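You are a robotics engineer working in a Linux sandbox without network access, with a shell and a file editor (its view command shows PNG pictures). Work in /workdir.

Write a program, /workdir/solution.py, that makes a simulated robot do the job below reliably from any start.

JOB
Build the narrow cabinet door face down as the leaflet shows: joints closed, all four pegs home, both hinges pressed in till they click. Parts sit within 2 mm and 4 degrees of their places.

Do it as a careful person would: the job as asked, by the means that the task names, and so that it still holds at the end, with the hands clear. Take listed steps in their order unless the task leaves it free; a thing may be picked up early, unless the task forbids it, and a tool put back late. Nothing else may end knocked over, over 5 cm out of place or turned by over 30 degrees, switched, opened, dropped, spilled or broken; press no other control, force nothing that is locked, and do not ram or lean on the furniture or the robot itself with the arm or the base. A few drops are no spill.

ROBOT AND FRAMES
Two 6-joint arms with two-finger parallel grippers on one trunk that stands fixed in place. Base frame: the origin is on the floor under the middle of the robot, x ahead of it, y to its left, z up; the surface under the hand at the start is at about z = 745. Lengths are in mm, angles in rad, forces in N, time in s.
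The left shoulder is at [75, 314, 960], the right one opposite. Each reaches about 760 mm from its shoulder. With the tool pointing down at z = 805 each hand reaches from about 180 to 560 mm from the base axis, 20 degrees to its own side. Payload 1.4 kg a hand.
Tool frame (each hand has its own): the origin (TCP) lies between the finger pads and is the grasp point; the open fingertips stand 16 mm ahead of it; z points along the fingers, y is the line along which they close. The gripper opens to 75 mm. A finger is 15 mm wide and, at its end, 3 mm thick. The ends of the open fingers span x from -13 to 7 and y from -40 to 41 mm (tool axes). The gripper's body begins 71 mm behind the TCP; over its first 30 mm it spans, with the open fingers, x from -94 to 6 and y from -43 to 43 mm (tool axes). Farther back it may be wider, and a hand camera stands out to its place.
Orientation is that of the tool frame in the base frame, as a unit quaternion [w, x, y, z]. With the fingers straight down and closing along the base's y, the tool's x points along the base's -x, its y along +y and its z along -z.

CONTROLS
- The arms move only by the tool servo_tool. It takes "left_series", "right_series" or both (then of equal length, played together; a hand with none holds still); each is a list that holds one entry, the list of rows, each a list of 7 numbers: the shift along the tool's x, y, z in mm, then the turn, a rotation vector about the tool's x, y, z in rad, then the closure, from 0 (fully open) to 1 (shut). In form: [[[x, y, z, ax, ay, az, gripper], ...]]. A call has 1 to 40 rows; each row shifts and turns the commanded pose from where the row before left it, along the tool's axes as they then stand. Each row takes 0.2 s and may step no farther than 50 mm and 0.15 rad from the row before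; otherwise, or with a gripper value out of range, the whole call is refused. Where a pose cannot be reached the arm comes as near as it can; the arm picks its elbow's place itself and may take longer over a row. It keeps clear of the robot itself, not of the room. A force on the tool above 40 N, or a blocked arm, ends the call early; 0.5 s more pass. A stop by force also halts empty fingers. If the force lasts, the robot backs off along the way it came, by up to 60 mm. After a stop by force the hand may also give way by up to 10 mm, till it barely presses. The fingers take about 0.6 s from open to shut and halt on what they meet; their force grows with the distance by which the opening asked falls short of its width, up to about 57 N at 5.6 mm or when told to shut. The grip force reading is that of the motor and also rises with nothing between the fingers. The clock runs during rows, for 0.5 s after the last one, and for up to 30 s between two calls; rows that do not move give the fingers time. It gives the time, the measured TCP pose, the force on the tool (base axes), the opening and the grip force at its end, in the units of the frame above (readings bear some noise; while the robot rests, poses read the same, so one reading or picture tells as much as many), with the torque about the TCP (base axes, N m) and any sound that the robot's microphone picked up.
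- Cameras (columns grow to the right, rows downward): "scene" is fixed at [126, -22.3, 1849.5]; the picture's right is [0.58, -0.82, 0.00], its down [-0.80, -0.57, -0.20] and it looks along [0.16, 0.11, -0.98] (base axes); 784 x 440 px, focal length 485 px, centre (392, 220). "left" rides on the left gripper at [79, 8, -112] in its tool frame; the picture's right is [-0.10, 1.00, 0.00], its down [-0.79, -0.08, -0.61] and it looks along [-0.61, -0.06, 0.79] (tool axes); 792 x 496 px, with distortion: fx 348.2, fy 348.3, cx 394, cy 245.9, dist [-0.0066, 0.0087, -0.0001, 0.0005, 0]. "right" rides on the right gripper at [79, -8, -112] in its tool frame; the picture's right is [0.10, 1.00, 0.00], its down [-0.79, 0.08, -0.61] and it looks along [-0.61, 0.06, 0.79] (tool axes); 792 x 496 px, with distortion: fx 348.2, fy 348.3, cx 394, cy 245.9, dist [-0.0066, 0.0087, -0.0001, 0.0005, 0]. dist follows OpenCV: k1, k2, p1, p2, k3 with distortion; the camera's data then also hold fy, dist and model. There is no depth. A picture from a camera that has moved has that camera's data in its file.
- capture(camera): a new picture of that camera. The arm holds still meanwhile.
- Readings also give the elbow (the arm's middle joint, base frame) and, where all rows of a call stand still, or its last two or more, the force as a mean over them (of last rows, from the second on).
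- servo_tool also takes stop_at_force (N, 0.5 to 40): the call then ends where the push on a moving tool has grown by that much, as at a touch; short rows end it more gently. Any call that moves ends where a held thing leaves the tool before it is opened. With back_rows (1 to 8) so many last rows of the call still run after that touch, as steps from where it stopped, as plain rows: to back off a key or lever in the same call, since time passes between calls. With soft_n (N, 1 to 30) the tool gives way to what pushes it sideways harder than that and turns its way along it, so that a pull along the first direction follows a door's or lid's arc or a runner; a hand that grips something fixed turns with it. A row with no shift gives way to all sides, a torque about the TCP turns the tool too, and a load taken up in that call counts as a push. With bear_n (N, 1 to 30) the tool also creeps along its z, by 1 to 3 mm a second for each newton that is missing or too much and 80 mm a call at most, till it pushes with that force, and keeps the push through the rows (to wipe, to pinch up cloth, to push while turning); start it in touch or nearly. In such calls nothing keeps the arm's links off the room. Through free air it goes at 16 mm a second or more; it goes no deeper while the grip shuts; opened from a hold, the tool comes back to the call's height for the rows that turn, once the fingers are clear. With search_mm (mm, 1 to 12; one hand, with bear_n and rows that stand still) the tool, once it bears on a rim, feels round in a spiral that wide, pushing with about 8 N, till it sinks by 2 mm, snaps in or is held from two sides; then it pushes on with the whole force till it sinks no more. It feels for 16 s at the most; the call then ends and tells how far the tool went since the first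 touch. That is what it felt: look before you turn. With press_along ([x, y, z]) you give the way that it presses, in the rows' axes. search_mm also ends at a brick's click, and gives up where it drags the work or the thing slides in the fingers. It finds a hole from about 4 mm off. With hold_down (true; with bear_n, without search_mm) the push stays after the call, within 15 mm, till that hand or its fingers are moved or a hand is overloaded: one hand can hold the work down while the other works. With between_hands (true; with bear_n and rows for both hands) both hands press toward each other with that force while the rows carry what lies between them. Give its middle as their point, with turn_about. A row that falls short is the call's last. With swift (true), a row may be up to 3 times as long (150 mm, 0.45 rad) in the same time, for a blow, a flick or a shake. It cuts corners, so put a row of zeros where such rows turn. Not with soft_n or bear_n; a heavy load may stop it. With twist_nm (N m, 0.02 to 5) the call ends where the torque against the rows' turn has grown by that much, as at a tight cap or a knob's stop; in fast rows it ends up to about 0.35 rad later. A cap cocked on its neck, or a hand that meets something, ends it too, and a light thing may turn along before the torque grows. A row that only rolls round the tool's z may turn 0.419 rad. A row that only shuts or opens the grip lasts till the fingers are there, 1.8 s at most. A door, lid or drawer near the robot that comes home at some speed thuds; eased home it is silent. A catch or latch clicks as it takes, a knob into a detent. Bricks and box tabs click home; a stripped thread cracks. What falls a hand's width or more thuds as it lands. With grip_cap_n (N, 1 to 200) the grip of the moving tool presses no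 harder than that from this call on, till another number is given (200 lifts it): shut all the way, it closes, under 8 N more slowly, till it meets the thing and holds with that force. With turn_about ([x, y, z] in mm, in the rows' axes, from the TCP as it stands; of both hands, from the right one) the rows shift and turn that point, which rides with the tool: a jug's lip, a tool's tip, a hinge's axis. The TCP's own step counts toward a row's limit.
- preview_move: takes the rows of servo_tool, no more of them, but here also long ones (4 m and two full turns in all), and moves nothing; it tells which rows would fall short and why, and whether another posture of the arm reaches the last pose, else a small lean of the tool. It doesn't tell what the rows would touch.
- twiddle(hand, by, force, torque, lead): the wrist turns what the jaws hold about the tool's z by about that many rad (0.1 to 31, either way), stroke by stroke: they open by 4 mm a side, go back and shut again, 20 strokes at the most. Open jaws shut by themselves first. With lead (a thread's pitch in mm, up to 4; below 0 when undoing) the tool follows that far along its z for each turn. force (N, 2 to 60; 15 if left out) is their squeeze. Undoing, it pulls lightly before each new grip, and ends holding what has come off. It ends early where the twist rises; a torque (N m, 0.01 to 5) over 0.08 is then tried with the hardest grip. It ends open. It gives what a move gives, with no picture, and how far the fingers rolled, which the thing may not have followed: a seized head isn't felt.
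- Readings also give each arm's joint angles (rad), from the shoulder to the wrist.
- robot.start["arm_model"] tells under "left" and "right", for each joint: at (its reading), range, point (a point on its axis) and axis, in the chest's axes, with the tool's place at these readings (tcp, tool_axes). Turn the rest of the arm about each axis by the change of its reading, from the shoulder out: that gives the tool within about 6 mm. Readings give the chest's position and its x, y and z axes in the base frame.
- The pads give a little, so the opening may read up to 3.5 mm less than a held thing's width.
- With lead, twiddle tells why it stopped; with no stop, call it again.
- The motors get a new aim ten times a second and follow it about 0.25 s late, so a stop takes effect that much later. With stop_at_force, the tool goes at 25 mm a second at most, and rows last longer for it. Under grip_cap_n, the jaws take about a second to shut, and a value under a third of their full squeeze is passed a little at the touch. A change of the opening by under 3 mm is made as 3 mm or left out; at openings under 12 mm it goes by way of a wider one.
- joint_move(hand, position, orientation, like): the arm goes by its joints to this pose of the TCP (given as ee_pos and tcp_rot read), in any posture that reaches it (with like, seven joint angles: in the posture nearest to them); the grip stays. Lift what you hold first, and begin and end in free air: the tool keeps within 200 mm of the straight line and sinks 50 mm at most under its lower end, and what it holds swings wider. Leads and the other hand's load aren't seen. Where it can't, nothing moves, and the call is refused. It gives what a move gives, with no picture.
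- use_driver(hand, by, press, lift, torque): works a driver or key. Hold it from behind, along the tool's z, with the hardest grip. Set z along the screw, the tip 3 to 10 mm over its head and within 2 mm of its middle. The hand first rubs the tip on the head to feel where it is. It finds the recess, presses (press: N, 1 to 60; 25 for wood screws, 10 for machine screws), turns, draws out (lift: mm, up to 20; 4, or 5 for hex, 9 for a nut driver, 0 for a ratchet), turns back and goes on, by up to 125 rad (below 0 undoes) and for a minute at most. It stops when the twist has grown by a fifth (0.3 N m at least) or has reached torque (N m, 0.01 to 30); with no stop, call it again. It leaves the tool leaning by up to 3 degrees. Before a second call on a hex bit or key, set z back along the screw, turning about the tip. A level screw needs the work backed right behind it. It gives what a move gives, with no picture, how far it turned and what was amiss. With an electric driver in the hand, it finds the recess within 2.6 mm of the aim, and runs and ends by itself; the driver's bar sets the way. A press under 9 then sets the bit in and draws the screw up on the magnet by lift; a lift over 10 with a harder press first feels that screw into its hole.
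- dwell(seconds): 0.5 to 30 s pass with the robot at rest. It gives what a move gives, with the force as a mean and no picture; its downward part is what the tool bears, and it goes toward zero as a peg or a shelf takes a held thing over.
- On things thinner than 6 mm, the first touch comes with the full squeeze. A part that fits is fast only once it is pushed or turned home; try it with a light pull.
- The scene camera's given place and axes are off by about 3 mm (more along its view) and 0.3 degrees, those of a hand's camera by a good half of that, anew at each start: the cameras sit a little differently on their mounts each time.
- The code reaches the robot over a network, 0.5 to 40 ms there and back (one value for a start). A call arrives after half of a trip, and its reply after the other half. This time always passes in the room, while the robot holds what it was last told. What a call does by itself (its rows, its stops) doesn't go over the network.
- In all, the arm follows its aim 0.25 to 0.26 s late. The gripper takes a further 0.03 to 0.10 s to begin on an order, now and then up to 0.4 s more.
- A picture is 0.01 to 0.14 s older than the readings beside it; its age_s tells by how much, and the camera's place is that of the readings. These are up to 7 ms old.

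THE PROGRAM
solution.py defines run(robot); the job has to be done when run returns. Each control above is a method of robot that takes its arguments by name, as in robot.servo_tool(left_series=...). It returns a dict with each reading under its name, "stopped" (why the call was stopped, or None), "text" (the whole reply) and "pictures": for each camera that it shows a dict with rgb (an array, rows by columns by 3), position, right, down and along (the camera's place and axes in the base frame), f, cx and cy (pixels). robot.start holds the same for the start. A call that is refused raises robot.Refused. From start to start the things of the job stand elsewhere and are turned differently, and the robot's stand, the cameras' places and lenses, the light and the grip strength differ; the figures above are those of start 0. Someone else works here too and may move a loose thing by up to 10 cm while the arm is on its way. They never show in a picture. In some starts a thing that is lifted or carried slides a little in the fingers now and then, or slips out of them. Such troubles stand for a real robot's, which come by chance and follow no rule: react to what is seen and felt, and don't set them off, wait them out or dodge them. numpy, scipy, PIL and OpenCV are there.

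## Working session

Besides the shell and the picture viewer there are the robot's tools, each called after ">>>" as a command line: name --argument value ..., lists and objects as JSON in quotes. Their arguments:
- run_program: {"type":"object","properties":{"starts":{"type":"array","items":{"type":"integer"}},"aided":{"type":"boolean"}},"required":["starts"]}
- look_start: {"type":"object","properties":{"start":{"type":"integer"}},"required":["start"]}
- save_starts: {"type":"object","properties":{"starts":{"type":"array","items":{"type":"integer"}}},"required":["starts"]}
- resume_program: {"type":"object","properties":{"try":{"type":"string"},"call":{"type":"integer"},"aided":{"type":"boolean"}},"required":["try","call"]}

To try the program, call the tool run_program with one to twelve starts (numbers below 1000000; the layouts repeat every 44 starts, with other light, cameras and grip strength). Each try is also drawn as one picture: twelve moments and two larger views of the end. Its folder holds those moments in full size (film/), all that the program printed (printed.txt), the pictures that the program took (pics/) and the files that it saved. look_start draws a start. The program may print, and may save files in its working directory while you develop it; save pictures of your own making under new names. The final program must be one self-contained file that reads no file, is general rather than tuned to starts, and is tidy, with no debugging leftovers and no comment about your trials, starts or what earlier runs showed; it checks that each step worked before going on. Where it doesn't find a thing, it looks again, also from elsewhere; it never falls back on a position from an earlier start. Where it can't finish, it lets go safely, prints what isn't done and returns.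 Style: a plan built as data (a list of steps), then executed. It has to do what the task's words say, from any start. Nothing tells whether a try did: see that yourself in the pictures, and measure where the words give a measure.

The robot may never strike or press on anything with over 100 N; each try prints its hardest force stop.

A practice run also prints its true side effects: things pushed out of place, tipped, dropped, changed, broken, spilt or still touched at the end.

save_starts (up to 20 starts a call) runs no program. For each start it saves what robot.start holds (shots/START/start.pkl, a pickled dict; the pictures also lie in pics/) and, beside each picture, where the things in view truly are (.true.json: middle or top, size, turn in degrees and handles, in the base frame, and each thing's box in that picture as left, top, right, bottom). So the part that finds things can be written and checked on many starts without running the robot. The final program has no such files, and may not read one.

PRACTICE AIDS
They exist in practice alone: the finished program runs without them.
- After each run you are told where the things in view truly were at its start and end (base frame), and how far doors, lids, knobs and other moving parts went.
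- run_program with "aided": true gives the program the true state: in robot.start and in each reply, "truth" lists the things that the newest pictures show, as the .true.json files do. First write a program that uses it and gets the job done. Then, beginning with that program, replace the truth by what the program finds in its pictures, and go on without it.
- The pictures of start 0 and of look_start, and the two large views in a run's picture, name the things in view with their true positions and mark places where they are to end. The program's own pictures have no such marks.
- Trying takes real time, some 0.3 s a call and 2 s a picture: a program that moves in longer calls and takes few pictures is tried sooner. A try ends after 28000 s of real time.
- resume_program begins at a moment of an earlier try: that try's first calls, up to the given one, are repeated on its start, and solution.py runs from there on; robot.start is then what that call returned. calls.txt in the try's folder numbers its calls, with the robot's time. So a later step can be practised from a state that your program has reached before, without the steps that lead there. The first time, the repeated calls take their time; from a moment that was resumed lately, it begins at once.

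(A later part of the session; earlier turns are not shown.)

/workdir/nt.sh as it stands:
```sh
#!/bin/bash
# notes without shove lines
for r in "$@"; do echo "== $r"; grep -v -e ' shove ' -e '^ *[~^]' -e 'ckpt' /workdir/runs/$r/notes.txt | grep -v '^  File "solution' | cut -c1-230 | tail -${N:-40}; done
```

```bash
cd /workdir; N=400 ./nt.sh 028_start17 | cut -c1-150 | grep -v -e PASSED -e TRUTH -e stooped -e '] door' | head -120
```

```text
== 028_start17
[32] find plain stile True
[34] find panel True
[38] find rail True
[40] STEP left rail 1 179.73
[42] fetch rail left 1.36 True [-223.69 -145.07    0.2 ] 0.00 grip [-4.69  0.   20.15] [ 0.34  0.   -0.94]
[54] SETBACK the rail is not reached by the fingers
[56] find rail True
[60] STEP left rail 2 179.53
[62] fetch rail left 3.91 True [-223.71 -145.39    0.22] 0.00 grip [-6.58  0.   20.1 ] [ 0.5   0.   -0.87]
[76] took rail left True 51.00 [ 0.28  0.48  0.79  0.37 -0.07 -0.05]
[115] depth [ 2.38 -0.39 -0.44 -0.    0.    0.  ]
[118] STEP right rail 1 125.66
[118] fetch rail right 1.58 True [-251.06 -311.67    0.3 ] 0.02 grip [ 4.69 -0.   20.15] [-0.34  0.   -0.94]
[127] took rail right True 51.00 [-0.26 -0.71 -0.43 -0.12  0.23  0.05]
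[159] depth [-21.33   2.63   0.47  -0.     0.01   0.  ]
[187] depth [-0.33  0.02  0.29 -0.    0.01  0.  ]
[190] STEP panel 1 112.45
[190] fetch panel right 7.54 True [ -50.7  -281.11    0.28] 0.01 grip [ 0.   26.81 20.1 ] [-0.   -0.5  -0.87]
[193] SETBACK the panel is not where it was
[195] find panel True
[197] unconfirmed panel False 0.04
[199] unconfirmed panel False 0.04
[202] unconfirmed panel True 98.97
[204] STEP panel 2 101.21
[204] fetch panel right 6.94 True [-145.77 -253.02    0.4 ] 0.00 grip [ -0.   -26.81  20.1 ] [ 0.    0.5  -0.87]
[211] took panel right True 57.90 [ 0.11 -0.69 -0.03  0.04  0.32 -0.2 ]
[296] STEP plain stile 1 183.81
[296] fetch plain stile left 9.41 False [-112.44  367.62    3.3 ] 3.38 grip [ 0.   1.7 18.7] [ 0.  0. -1.]
[307] took plain stile left True 51.90 [ 0.02  0.6  -0.16  0.49 -0.43  0.14]
[317] fetch plain stile left 4.68 True [-213.31   61.43   -0.05] 0.07 grip [-0.   -3.   19.68] [ 0.    0.17 -0.98]
[329] took plain stile left True 51.60 [-0.32 -0.48  0.07  0.18  0.2  -0.29]
[334] tips [array([-102.38,  124.31,   -0.07]), array([-102.03, -123.5 ,    0.18])]
[444] STEP far left peg 1 inf
[444] fetch peg left 2.53 True [ -5.23 238.96  -0.03] 0.07 grip [-4.35  4.35 39.18] [ 0.35 -0.35 -0.87]
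[452] took peg left True 6.60 [ 0.11  1.01 -0.36 -0.17  0.25  0.28]
[454] hold left [15.16  0.38 37.02] [-11.77 -28.31 -44.63]
[478] over False [ 1.59 -0.21  1.07 -0.01 -0.01 -0.02] [15.21  0.34 37.05] [0.54 0.24 0.61]
[490] touch [-1.16  1.18  9.09  0.    0.01  0.  ] [15.24  0.33 37.05]
[503] pressed 7 [ 0.23  0.23 -0.44  0.    0.01 -0.01] [15.24  0.33 37.05]
[506] left True [-0.   -0.01 -0.25  0.   -0.   -0.  ]
[506] STEP far right peg 1 inf
[506] fetch peg left 5.74 True [-53.15 282.91  -0.02] 0.06 grip [-4.51  7.81 37.26] [ 0.38 -0.66 -0.64]
[519] took peg left True 6.90 [ 2.42 -2.33  0.63 -0.67 -0.61 -0.11]
[521] hold left [19.73  0.33 33.18] [-25.61 -44.55 -56.5 ]
[530] over True [ 0.1  -0.22  0.52 -0.    0.01 -0.01] [19.77  0.35 33.2 ] [0.6  0.33 0.6 ]
[543] touch [ 0.45  0.5   9.85  0.01 -0.01 -0.  ] [19.8   0.31 33.2 ]
[553] pressed 7 [ 2.72 -0.88 -1.38 -0.01 -0.01 -0.  ] [19.8   0.31 33.2 ]
[556] left True [-0.02 -0.02 -0.52  0.   -0.    0.  ]
[556] STEP near right peg 1 inf
[556] fetch peg left 3.78 True [ -1.75 283.28  -0.02] 0.06 grip [-5.4  -5.4  38.36] [ 0.45  0.45 -0.77]
[567] SETBACK the peg is not reached by the fingers
[569] find peg True
[571] unconfirmed peg False 5.61
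[573] unconfirmed peg False 4.13
[575] unconfirmed peg False 4.15
[579] unconfirmed peg False 10.62
[581] unconfirmed peg False 6.24
[583] unconfirmed peg False 16.82
[591] unconfirmed peg False 0.04
[593] unconfirmed peg False 0.01
[595] unconfirmed peg False 0.05
[605] unconfirmed peg False 13.54
[608] unconfirmed peg False 5.35
[610] unconfirmed peg False 0.05
[622] unconfirmed peg False 121.61
[624] unconfirmed peg True 24.57
[626] unconfirmed peg False 0.02
[628] unconfirmed peg False 12.36
[645] unconfirmed peg False 119.04
[647] unconfirmed peg True 89.32
[649] unconfirmed peg True 108.53
[652] unconfirmed peg False 0.00
[654] unconfirmed peg True 91.15
[658] unconfirmed peg True 61.38
[660] unconfirmed peg True 139.94
[662] unconfirmed peg False 0.02
[665] unconfirmed peg True 72.34
[667] unconfirmed peg False 5.76
[673] unconfirmed peg False 142.78
[676] unconfirmed peg False 22.89
[678] unconfirmed peg False 0.04
[687] unconfirmed peg False 0.05
[689] unconfirmed peg False 0.03
[691] unconfirmed peg True 42.88
[693] unconfirmed peg False 20.37
[703] unconfirmed peg False 0.04
[705] unconfirmed peg False 0.02
[707] unconfirmed peg True 160.18
[710] unconfirmed peg False 0.06
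[718] STEP near right peg 2 inf
[718] fetch peg left 3.85 True [-53.33 239.69  -0.06] 0.06 grip [-7.38 -1.98 38.36] [ 0.62  0.17 -0.77]
[728] took peg left True 6.60 [ 0.06 -0.98  0.64 -0.22  0.36 -0.29]
[730] hold left [18.35 -0.55 33.52] [  5.43 -39.72  14.14]
[751] over False [-2.55  4.19  3.82  0.13  0.11 -0.02] [17.01 -0.43 36.1 ] [1.92 0.37 4.33]
[778] SETBACK the left arm cannot reach that far
[797] SETBACK the left arm cannot reach that far
[799] STEP near right peg 3 inf
[799] fetch peg right 1.48 True [ -92.81 -124.01   17.99] 0.29 grip [-0.   -4.62 39.73] [ 0.    0.34 -0.94]
[804] SETBACK the peg is not where it was
[806] find peg True
[808] unconfirmed peg False 0.00
[812] unconfirmed peg False 0.00
[816] unconfirmed peg False 33.01
[822] unconfirmed peg False 99.04
[825] unconfirmed peg False 20.12
[827] unconfirmed peg False 17.99
[835] unconfirmed peg False 0.06
[837] unconfirmed peg False 0.03
[839] unconfirmed peg False 0.02
[847] unconfirmed peg True 81.95
[849] unconfirmed peg False 0.02
[851] unconfirmed peg True 92.50
[853] unconfirmed peg False 85.81
[855] unconfirmed peg False 0.00
[859] unconfirmed peg True 54.68
[861] unconfirmed peg True 68.29
[863] unconfirmed peg True 173.58
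[865] unconfirmed peg False 0.04
[867] unconfirmed peg False 14.80
```

```bash
cd /workdir; ls; wc -l src/*.py; cat cfg.py; cat solution.py
```

```text
__pycache__
cfg.py
dev.py
devrun.py
ed.py
jl.py
kin.py
mk_hinge.py
mont.py
multi.py
nt.sh
off.py
old
pics
replay.py
runs
shapes.py
shots
show.py
solution.py
src
start0
stops.py
stub.py
t2.py
t_close.py
t_dims.py
t_fing.py
t_groove.py
t_hinge.py
t_margin.py
t_plan.py
t_survey.py
truth.py
v
vis.py
   161 src/p1_geometry.py
   176 src/p2_shapes.py
   183 src/p3_vision.py
   144 src/p4_chart.py
   204 src/p5_arm.py
   439 src/p6_shop.py
    54 src/p7_parts.py
   318 src/p8_hands.py
   399 src/p9_job.py
  2078 total
CKPT=None; STEPS=range(11)
import sys; sys.path.insert(0,'/workdir')
from devrun import *
import cfg
def run(robot):
    J,tap=begin(robot,cfg.CKPT)
    try:
        if cfg.CKPT: J.survey=None; del J.survey; type(J).survey=lambda s: None; J.tries.clear()
        if hasattr(cfg,'setup'): cfg.setup(J)
        left=J.execute([s for k,s in enumerate(PLAN) if k in cfg.STEPS])
        note('END',[s.name for s in left],'time',tap.time,'cpu',time.process_time())
    except Exception: note(traceback.format_exc())
    finally: end()
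```

```bash
cd /workdir; cat src/p5_arm.py
```

```text
from p4_chart import *
# ---------------------------------------------------------------- driving one arm

FRICTION = np.array([0.008, 0.027, 0.016, 0.015, 0.012, 0.015])
SCATTER = np.array([0.0015, 0.003, 0.004, 0.002, 0.0013, 0.002])
SUBSETS = [np.array(bits, bool) for bits in itertools.product((0, 1), repeat=6)]


class Arm:
    """Moves a soft arm by its joints' aims, which are set ahead of the goal by the friction and by the force wanted."""

    def __init__(self, robot, hand, chart):
        self.robot, self.hand, self.chart = robot, hand, chart
        self.reply = robot.start
        self.q = read_joints(self.reply, hand)
        self.aim, self.strain = self.q.copy(), np.zeros(6)
        self.friction, self.bias = FRICTION.copy(), np.zeros(6)
        self.closure, self.load, self.hold, self.width = 0.0, None, np.eye(4), 0.0
        self.in_step, self.heard = True, ''

    @property
    def effort(self):
        """Which way each joint was last driven against its friction, and how far it is strained beyond that."""
        lead = self.aim - self.q - self.bias
        way = np.clip((lead - self.strain) / self.friction, -1, 1)
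        return np.array([way, lead - self.friction * way])

    @property
    def give(self):
        """How far the true joints lie from their readings by play and flex."""
        errors = self.chart.errors[self.hand]
        return (np.array([errors[PLAY], errors[FLEX]]) * self.effort).sum(0)

    @property
    def tool(self):
        return self.chart.tool(self.hand, self.q, self.effort)

    @property
    def opening(self):
        return self.reply[self.hand + '_opening']

    @property
    def holds(self):
        """Whether the fingers stand as far apart as they did on the load."""
        return self.load is not None and self.opening > self.width - 2.5

    @property
    def clicked(self):
        return 'snap' in self.heard or 'click' in self.heard

    @property
    def force(self):
        """What the tool presses with."""
        return -np.array(self.reply.get(self.hand + '_mean force', self.reply[self.hand + '_ft_force']))

    def joints(self, T, margin=0.06):
        """The joints for the true tool pose T, or None where that leaves too little room to press and correct."""
        q = self.chart.joints(self.hand, T)
        if q is None or q[2] < 0.5 or (q < JOINT_LOW + margin).any() or (q > JOINT_HIGH - margin).any():
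            return None
        return q

    def take_in(self, reply):
        q = read_joints(reply, self.hand)
        self.chart.travelled(self.hand, np.linalg.norm(q - self.q))
        self.reply, self.q = reply, q
        self.heard += str(reply.get('heard') or '')
        if self.load:
            self.load.T = self.tool @ self.hold

    def send(self, aims, rest=2, pace=35.0, **options):
        """Plays the aims as rows; returns whether all of them ran."""
        rows, here = [], forward(self.hand, self.aim)
        for aim in aims:
            start, aim = self.aim, np.clip(aim, JOINT_LOW + 0.005, JOINT_HIGH - 0.005)
            move = gap(here, forward(self.hand, aim))
            count = int(max(np.linalg.norm(move[:3]) / pace, np.linalg.norm(move[3:]) / 0.11, abs(aim - start).max() / 0.15)) + 1
            for k in range(1, count + 1):
                there = forward(self.hand, start + (aim - start) * k / count)
                step = inv(here) @ there
                rows.append([*map(float, step[:3, 3]), *map(float, rotvec(step)), self.closure])
                here = there
            self.aim = aim
        rows += [[0.0] * 6 + [self.closure]] * rest
        for first in range(0, len(rows), 40):
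            self.take_in(self.robot.servo_tool(**{self.hand + '_series': [rows[first:first + 40]]}, **options))
            if self.reply['stopped']:
                self.lose_aim()
                return False
        return True

    def lose_aim(self):
        self.aim, self.strain, self.in_step = self.q.copy(), np.zeros(6), False

    def resync(self):
        """Makes the commanded pose known again; the hand has to be in free air."""
        T = forward(self.hand, self.q)
        x, y, z, w = Rotation.from_matrix(T[:3, :3]).as_quat()
        aim = self.q.copy()
        try:
            self.take_in(self.robot.joint_move(hand=self.hand, position=T[:3, 3].tolist(), orientation=[w, x, y, z],
                                               like=self.reply[self.hand + '_joint angles']))
        except self.robot.Refused:
            return
        self.aim, self.strain, self.bias, self.in_step = aim, np.zeros(6), np.zeros(6), True

    def grip(self, opening, rest=4):
        self.closure = float(np.clip(1 - opening / 75, 0, 1))
        self.send([], rest)

    def strain_for(self, force, point):
        """How far the aims have to lead for the tool to press with force at a point of the tool frame."""
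        return self.rates(point)[:3].T @ np.array(force, float) / 1000 / STIFFNESS

    def follow(self, path, force=(0, 0, 0), point=(0, 0, 0), free=True, rest=2, pace=35.0):
        """Runs along a list of joint positions, pressing with force; in free air it learns the friction."""
        play, spring = self.chart.errors[self.hand][PLAY], 1 - self.chart.errors[self.hand][FLEX]
        before, last, way = self.q.copy(), self.q + self.give, np.zeros(6)
        aim, old, aims = self.aim - spring * self.strain, self.strain, []
        self.strain = self.strain_for(force, point) + (self.strain_for(UP * self.load.weight, self.hold[:3, 3]) if self.load else 0)
        for k, q in enumerate(path):
            moves = abs(q - last) > 0.0012
            way, last = np.where(moves, np.sign(q - last), way), np.where(moves, q, last)
            aim = np.where(moves, q + (self.friction - play) * way + self.bias, aim)
            aims.append(aim + spring * (old + (self.strain - old) * min(1, (k + 1) / min(len(path), 4))))
        if not self.send(aims, rest, pace):
            raise Setback('the %s arm was stopped: %s' % (self.hand, self.reply['stopped']))
        if free:
            miss = np.clip(self.aim - self.strain - self.q - self.bias - self.friction * way, -0.012, 0.012) * (way != 0)
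            miss = np.where((abs(self.q - before) > 0.002) | (miss * way > 0), miss, 0)
            self.bias += 0.45 * miss
            self.friction = np.clip(self.friction + 0.12 * miss * way, 0.5 * FRICTION, 2 * FRICTION)

    def line(self, T, start=None, step=8.0):
        """The joint positions along the straight way to the true tool pose T."""
        start = self.tool if start is None else start
        move = gap(start, T)
        count = int(max(np.linalg.norm(move[:3]) / step, np.linalg.norm(move[3:]) / (0.005 * step))) + 1
        path = [self.joints(nudge(start, move * k / count), 0.01) for k in range(1, count + 1)]
        if any(q is None for q in path):
            raise OutOfReach('the %s arm cannot reach that far' % self.hand)
        return path

    def straight(self, T, step=8.0, **how):
        self.follow(self.line(T, step=step), **how)

    def press(self, force, point):
        """Bears down with force from where the tool stands; the robot's own force control takes the hard pushes."""
        try:
            if force <= 20:
                return self.follow([self.q + self.give] * 4, -UP * force, point, free=False, rest=3)
            self.send([], 25, bear_n=force, press_along=(-self.tool[2, :3]).tolist())
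            self.lose_aim()
        except Setback:
            if 'left the tool' in self.reply['stopped']:
                raise

    def ease(self, way, back=0.6):
        """Stops pressing along way."""
        self.straight(at(*-back * way) @ self.tool, free=False, pace=12.0)

    def miss(self, T, point=(0, 0, 0)):
        tool = self.tool
        return np.r_[apply(T, point) - apply(tool, point), rotvec(T[:3, :3] @ tool[:3, :3].T)]

    def rates(self, point):
        """How a point of the tool moves with each joint."""
        return jacobian(self.hand, self.q + self.chart.errors[self.hand][OFFSETS], point)

    def fall(self, point):
        """How a point of the tool moves for each mm that the shoulder alone lowers it."""
        return self.rates(point)[:3, 1] / -self.rates(point)[2, 1]

    def stoop(self, drop, point):
        """Lowers a point of the tool gently by the shoulder alone, so that it stays on a known arc."""
        floor = apply(self.tool, point)[2] - drop
        for extra in (0, 2, 5):
            left = apply(self.tool, point)[2] - floor
            if left > 0.8:
                self.follow([self.q + self.give + np.eye(6)[1] * (left + extra) / -self.rates(point)[2, 1]], free=False, pace=4.0)

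    def astray(self, T, tolerance, point, way=UP):
        """The miss in tolerances, and the weights that give it; the first two are taken across way."""
        weights = np.eye(6)
        weights[:2, 2] = -way[:2] / way[2]
        weights /= np.array(tolerance, float)[:, None]
        return weights @ self.miss(T, point), weights

    def settle(self, T, tolerance, point=(0, 0, 0), way=UP, tries=7, **how):
        """Corrects until a point of the tool is within tolerance of its place, by as few and as fine joints as will do."""
        for _ in range(tries):
            miss, weights = self.astray(T, tolerance, point, way)
            if abs(miss).max() <= 1:
                return True
            J = weights @ self.rates(point)
            options = []
            for used in SUBSETS[1:]:
                A = J[:, used]
                step = np.zeros(6)
                step[used] = np.linalg.solve(A.T @ A + 100 * np.eye(used.sum()), A.T @ miss)
                options.append((np.sum((miss - J @ step) ** 2) + 0.3 * np.sum((A * SCATTER[used]) ** 2), step))
            step = min(options, key=lambda option: option[0])[1]
            self.follow([self.q + self.give + step], point=point, pace=6.0, **how)
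        return abs(self.astray(T, tolerance, point, way)[0]).max() <= 1
```

```bash
cd /workdir; cat src/p1_geometry.py src/p2_shapes.py
```

```text
"""Builds the narrow cabinet door: rails, panel, plain stile, pegs and hinges, in the leaflet's order.

Lengths are in mm, angles in rad and forces in N. The door frame has its origin under the middle of the
bored stile, x toward the fence, y to the left and z up.
"""
import collections
import contextlib
import itertools

import cv2
import numpy as np
from scipy.sparse.csgraph import dijkstra
from scipy.spatial import ConvexHull
from scipy.spatial.transform import Rotation


class Setback(Exception):
    """An attempt did not work; the step may be tried again."""


class OutOfReach(Setback):
    """A move was not begun, because the arm has no way there."""


# ---------------------------------------------------------------- poses

DOWN = np.diag([-1.0, 1.0, -1.0])
UP = np.array([0.0, 0.0, 1.0])
DEG = np.pi / 180


def rx(a):
    c, s = np.cos(a), np.sin(a)
    return np.array([[1, 0, 0], [0, c, -s], [0, s, c]])


def ry(a):
    c, s = np.cos(a), np.sin(a)
    return np.array([[c, 0, s], [0, 1, 0], [-s, 0, c]])


def rz(a):
    c, s = np.cos(a), np.sin(a)
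    return np.array([[c, -s, 0], [s, c, 0], [0, 0, 1]])


def rot(vector):
    return cv2.Rodrigues(np.array(vector, float))[0]


def rotvec(R):
    return Rotation.from_matrix(R[:3, :3]).as_rotvec()


def pose(R=None, p=(0, 0, 0)):
    T = np.eye(4)
    if R is not None:
        T[:3, :3] = R
    T[:3, 3] = p
    return T


def at(x=0.0, y=0.0, z=0.0, yaw=0.0):
    return pose(rz(yaw), (x, y, z))


def inv(T):
    return pose(T[:3, :3].T, -T[:3, :3].T @ T[:3, 3])


def apply(T, points):
    return np.asarray(points, float) @ T[:3, :3].T + T[:3, 3]


def unit(v):
    return v / (np.linalg.norm(v, axis=-1, keepdims=True) + 1e-12)


def nudge(T, x):
    """T shifted by x[:3] and turned about its own origin by x[3:], both along the outer axes."""
    return pose(rot(x[3:6]) @ T[:3, :3], T[:3, 3] + x[:3])


def gap(A, B):
    """The nudge that takes A to B."""
    return np.r_[B[:3, 3] - A[:3, 3], rotvec(B[:3, :3] @ A[:3, :3].T)]


def raised(T, height):
    return at(z=height) @ T


def yaw_of(T):
    return np.arctan2(-T[0, 1], T[1, 1])


def tilt_of(T):
    return np.arccos(np.clip(T[2, 2], -1, 1))


def levers(frames, axes, point):
    """How a body at point moves when it is turned about each axis through each frame's origin."""
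    axes = np.array(axes)
    return np.vstack([np.cross(axes, point - np.array([F[:3, 3] for F in frames])).T, axes.T])


def carried(A, B):
    """The nudge that B gets from a nudge of A, if it rides on A."""
    return np.hstack([np.eye(6, 3), levers([A] * 3, np.eye(3), B[:3, 3])])


# ---------------------------------------------------------------- arm kinematics

SIDE = {'left': 1, 'right': -1}
JOINT_LOW = np.array([-2.583, -1.535, 0.035, -1.535, -1.535, -2.059])
JOINT_HIGH = np.array([3.019, 2.059, 3.054, 1.535, 1.535, 2.059])
STIFFNESS = np.array([80.0, 80.0, 80.0, 10.0, 10.0, 10.0])
WRIST = np.array([-44.0, 0.0, -166.3])


def read_joints(reply, hand):
    return np.array(reply[hand + '_joint angles'])[[0, 1, 3, 4, 5, 6]] - (0, 0, 0, 0, np.pi / 2, 0)


def links(hand, q):
    """The frames of the six joints and of the tool."""
    s = SIDE[hand]
    frames = [pose(rz(-s * q[0]), (60, 300 * s, 960))]
    for R, p in ((ry(q[1]), (20, 0, 0)), (ry(q[2] - np.pi / 2), (0, 0, 264)), (ry(q[3] - np.pi / 2), (245, 0, 60)),
                 (rx(s * q[4]), (0, 0, -74)), (rz(s * q[5]), (0, 0, 0)), (DOWN, (-44, 0, -166.3))):
        frames.append(frames[-1] @ pose(R, p))
    return frames


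def forward(hand, q):
    return links(hand, q)[-1]


def jacobian(hand, q, point):
    """How a point of the tool frame moves and turns with each joint."""
    s, L = SIDE[hand], links(hand, q)
    axes = [-s * L[0][:3, 2], L[1][:3, 1], L[2][:3, 1], L[3][:3, 1], s * L[4][:3, 0], s * L[5][:3, 2]]
    return levers(L[:6], axes, apply(L[6], point))


def inverse(hand, T):
    """The joints that put the tool at T, which may be a stack of poses; NaN where that is out of reach."""
    s = SIDE[hand]
    wx, wy, wz = np.moveaxis(T[..., :3, :3] @ WRIST + T[..., :3, 3] - (60, 300 * s, 960), -1, 0)
    azimuth = np.arctan2(wy, wx)
    M, c, n = T[..., :3, :3] @ DOWN, np.cos(azimuth)[..., None], np.sin(azimuth)[..., None]
    out, across = c * M[..., 0, :] + n * M[..., 1, :], c * M[..., 1, :] - n * M[..., 0, :]
    pitch, lean = np.arctan2(out[..., 2], M[..., 2, 2]), -np.arcsin(np.clip(across[..., 2], -1, 1))
    x, z = np.hypot(wx, wy) - 20 + 74 * np.sin(pitch), wz + 74 * np.cos(pitch)
    upper, fore = 264, np.hypot(245, 60)
    cosine = (x * x + z * z - upper ** 2 - fore ** 2) / (2 * upper * fore)
    bend = np.arccos(np.where(abs(cosine) > 1, np.nan, cosine))
    shoulder = np.arctan2(x, z) - np.arctan2(fore * np.sin(bend), upper + fore * cosine)
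    elbow = bend + np.arctan2(60, 245)
    roll = np.arctan2(across[..., 0], across[..., 1])
    return np.stack([-s * azimuth, shoulder, elbow, pitch - shoulder - elbow + np.pi, s * lean, s * roll], -1)
from p1_geometry import *
# ---------------------------------------------------------------- shapes


class Solid:
    """A convex body: its planes, and its edges with the normals of the two faces that meet there."""

    def __init__(self, corners):
        self.corners = np.array(corners, float)
        hull = ConvexHull(self.corners)
        faces = hull.equations
        self.planes = np.unique(np.round(faces, 5), axis=0)
        self.edges = [(*self.corners[np.delete(triangle, k)], faces[i, :3], faces[j, :3])
                      for i, (triangle, neighbours) in enumerate(zip(hull.simplices, hull.neighbors))
                      for k, j in enumerate(neighbours) if j > i and faces[i, :3] @ faces[j, :3] < 0.9999]

    def distance(self, points):
        return (points @ self.planes[:, :3].T + self.planes[:, 3]).max(1)

    def hides(self, eye, points, grow=-0.3):
        normals = self.planes[:, :3]
        slope = (points - eye) @ normals.T
        cut = -(normals @ eye + self.planes[:, 3] - grow) / np.where(slope == 0, 1e-9, slope)
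        enter, leave = np.where(slope < 0, cut, 0).max(1), np.where(slope >= 0, cut, 1).min(1)
        return np.maximum(enter, 0) < np.minimum(leave, 1)


class Blot:
    """A dark hole, in front of which a dark thing's outline cannot be told."""

    def __init__(self, x, y, z, radius):
        self.centre, self.radius = np.array([x, y, z], float), radius

    def hides(self, eye, points, grow):
        return np.linalg.norm(np.cross(unit(points - eye), self.centre - eye), axis=1) < self.radius + grow


def box(xs, ys, zs):
    return Solid(list(itertools.product(xs, ys, zs)))


def drum(x, y, rings, sides=20):
    angles = np.arange(sides) * 2 * np.pi / sides
    return Solid([(x + r * np.cos(a), y + r * np.sin(a), z) for r, z in rings for a in angles])


class Body:
    """Convex solids with points along their edges, to measure clearances."""

    def __init__(self, solids, step=7.0):
        self.solids = solids
        self.corners = np.vstack([s.corners for s in solids])
        inner = [a + t * (b - a) for s in solids for a, b, _, _ in s.edges
                 for t in np.linspace(0, 1, int(np.linalg.norm(b - a) / step) + 2)[1:-1]]
        self.points = np.vstack([self.corners] + inner + [s.corners.mean(0) for s in solids])
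        self.low, self.high = self.corners.min(0), self.corners.max(0)
        self.middle, self.radius = (self.low + self.high) / 2, np.linalg.norm(self.high - self.low) / 2

    def distance(self, points, enough):
        near = points[(np.maximum(self.low - points, points - self.high) < enough).all(1)]
        return min([enough] + [s.distance(near).min() for s in self.solids]) if len(near) else enough


def clearance(a, place_a, b, place_b, enough=30.0):
    """The distance between two bodies, below zero where they overlap, and no more than enough."""
    T = inv(place_b) @ place_a
    middle = apply(T, a.middle)
    if np.linalg.norm(middle - np.clip(middle, b.low, b.high)) > a.radius + enough:
        return enough
    return min(b.distance(apply(T, a.points), enough), a.distance(apply(inv(T), b.points), enough))


class Shape(Body):
    """A body with the edges that a camera sees: outlines, creases, and lines and holes on its faces."""
    SMOOTH, CREASE, LINE, HOLE = range(4)

    def __init__(self, solids, holes=(), lines=(), step=3.0, bright=True):
        super().__init__(solids)
        self.bright, self.blots = bright, [Blot(*hole) for hole in holes]
        edges = [(a, b, n, m, (n - m) * np.sign(round(n[2] - m[2], 2)), self.CREASE if n @ m < 0.5 else self.SMOOTH)
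                 for s in solids for a, b, n, m in s.edges]
        edges += [(np.array(a, float), np.array(b, float), n, n, light, self.LINE) for a, b, n, light in lines]
        rows = []
        for a, b, n, m, light, kind in edges:
            length = np.linalg.norm(b - a)
            count = max(1, round(min(length / step, 5 * np.sqrt(length / step))))
            rows += [np.r_[a + (k + 0.5) / count * (b - a), (b - a) / length, n, m, light, kind] for k in range(count)]
        for x, y, z, r in holes:
            for a in np.linspace(0, 2 * np.pi, int(np.clip(2.5 * r, 12, 32)), endpoint=False):
                c, s = np.cos(a), np.sin(a)
                rows.append(np.r_[x + r * c, y + r * s, z, -s, c, 0, UP, UP, c, s, 0, self.HOLE])
        rows = np.array(rows)
        bare = [s.distance(rows[:, :3] + 0.3 * rows[:, k:k + 3]) > 0.1 for s in solids for k in (6, 9)]
        rows = rows[np.all(bare, 0) | (rows[:, 15] >= self.LINE)]
        self.edge, self.tangent, self.face_a, self.face_b, self.light = np.split(rows[:, :15], 5, axis=1)
        self.kind = rows[:, 15]

    def seen_from(self, eye):
        """Which edge points show from eye, and toward which side of each the picture is lighter."""
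        toward = unit(eye - self.edge)
        a, b = (self.face_a * toward).sum(1), (self.face_b * toward).sum(1)
        outline = (a > 0) != (b > 0)
        shows = outline | ((a > 0) & (b > 0) & (self.kind != self.SMOOTH))
        index = np.flatnonzero(shows & ((self.kind < self.LINE) | (a > 0.2)))
        for s in self.solids:
            index = index[~s.hides(eye, self.edge[index])]
        return index, np.where(outline[:, None], -(self.face_a + self.face_b), self.light)[index]


class Outline:
    """Lines that are seen whole, from one side."""
    bright = False

    def __init__(self, lines, step=2.0):
        pieces = [(a + t * (b - a), unit(b - a)) for line in lines for a, b in zip(line, line[1:])
                  for t in np.arange(0.5, np.linalg.norm(b - a), step) / np.linalg.norm(b - a)]
        self.edge, self.tangent = np.array(pieces).transpose(1, 0, 2)
        self.kind = np.full(len(pieces), Shape.LINE)

    def seen_from(self, eye):
        return np.arange(len(self.edge)), 0 * self.edge


def stile_shape(bored):
    holes = [(-12, y, 19, 4.15) for y in (-124, 124)]
    if bored:
        holes += [(3.5, y, 19, 17.6) for y in (-62, 62)] + [(-6, y + d, 19, 4.15) for y in (-62, 62) for d in (-24.5, 24.5)]
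    return Shape([box((-26, 26), (-150, 150), (0, 19))], holes, [((-26, -141, 13), (-26, 141, 13), (-1, 0, 0), UP)])


def rail_shape():
    tenons = [Solid([(s * x, y, 9.5 + z * half) for x, half in ((24, 3), (48, 3), (52, 1.5)) for y in (-17, 17) for z in (-1, 1)])
              for s in (1, -1)]
    body = [box((-24, 24), (-26, 26), (13, 19)), box((-24, 24), (-19, 26), (6, 13)), box((-24, 24), (-26, 26), (0, 6))]
    return Shape(body + tenons, [(x, 0, 12.5, 4.4) for x in (-38, 38)], step=2)


def hinge_shape():
    cup = [drum(0, 0, [(16, 0), (17.4, 2.2), (17.4, 12)], 24), drum(0, 0, [(18, 12), (18, 13)], 24)]
    flange = [box((-18.25, 0.5), (-32, 32), (12, 13))]
    dowels = [drum(-9.5, y, [(2.5, 0.5), (4.1, 3), (4.1, 12)], 10) for y in (-24.5, 24.5)]
    arm = [box((-4, 6.5), (-5.5, 5.5), (12, 23.5)), box((-5.5, 7.75), (-8, 8), (23.5, 72))]
    return Shape(cup + flange + dowels + arm, step=2, bright=False)


BORED_STILE, PLAIN_STILE, RAIL, HINGE = stile_shape(True), stile_shape(False), rail_shape(), hinge_shape()
PANEL = Shape([box((-29.5, 29.5), (-103, 103), (6.5, 12)), box((-17, 17), (-91, 91), (0, 6.5))])
PEG = Shape([drum(0, 0, [(2.8, 0), (4, 2), (4, 34), (2.8, 36)], 12)], [(0, 0, 36, 2.9)], step=1.5, bright=False)

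BOARD_Z = 754.0
BOARD, FENCE, PEG_BLOCK = box((-280.5, 254.5), (-410, 410), (-9, 0)), box((31.6, 46), (-160, 160), (0, 14)), box((-62, 12), (223, 292), (0, 12))
BENCH = Shape([BOARD, FENCE, PEG_BLOCK], step=5, bright=False)
PEG_STORE = [(-50, 235), (-50, 280), (0, 235), (0, 280)]
BENCH.blots = [Blot(x, y, 12, 4.6) for x, y in PEG_STORE]
LEAFLET = Body([Solid([(x, y, z) for x, z in ((52, 0), (218, 275), (250, 275), (250, 0)) for y in (-212, 212)])], 15)
TABLE = Body([box((-900, 900), (-900, 900), (-60, -9))], 2000)
GROUND, FITTINGS = Body([BOARD] + TABLE.solids, 2000), Body([FENCE, PEG_BLOCK])
BESIDE_BOARD = Body([box((-280, 250), (-800, -425), (-9, 40))], 25)
SHELF = Body([box((-100, 175), (-428, 428), (788, 857))], 15)

FINGER = np.array([(7, 0, 15), (7, 2.5, 15), (-6, 0, 16.4), (-6, 2.5, 16.4), (7, 25, -56), (7, 27, -72), (7, 0, -72),
                   (-60, 0, -50), (-60, 14, -50), (-62, 0, -72), (-62, 27, -72)], float)
FINGER_OUTLINE = np.array([(-43.3, 0, -38), (-5.9, 0, 16.4), (7, 0.5, 13.8), (7, 2.1, 13.8), (7, 7, -13.2), (7, 18.2, -40)])
FINGERTIP = np.array([0.5, 0.0, 15.7])
FINGER_AXIS = np.array([0.3, 0.0, 0.954])
HANDS = {}


def hand_body(opening):
    """The fingers, the palm, the fingers' slides, the wrist and the camera, in the tool frame."""
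    half = round(opening / 2)
    if half not in HANDS:
        fingers = [Solid((FINGER + (0, half, 0)) * (1, s, 1)) for s in (1, -1)]
        HANDS[half] = Body(fingers + [box((-94, 7), (-48, 48), (-104, -64)), box((-94, -50), (-half - 22, half + 22), (-72, -50)),
                                      drum(-44, 0, [(36, -104), (36, -200)], 8), box((0, 98), (-26, 26), (-140, -94))])
    return HANDS[half]
```

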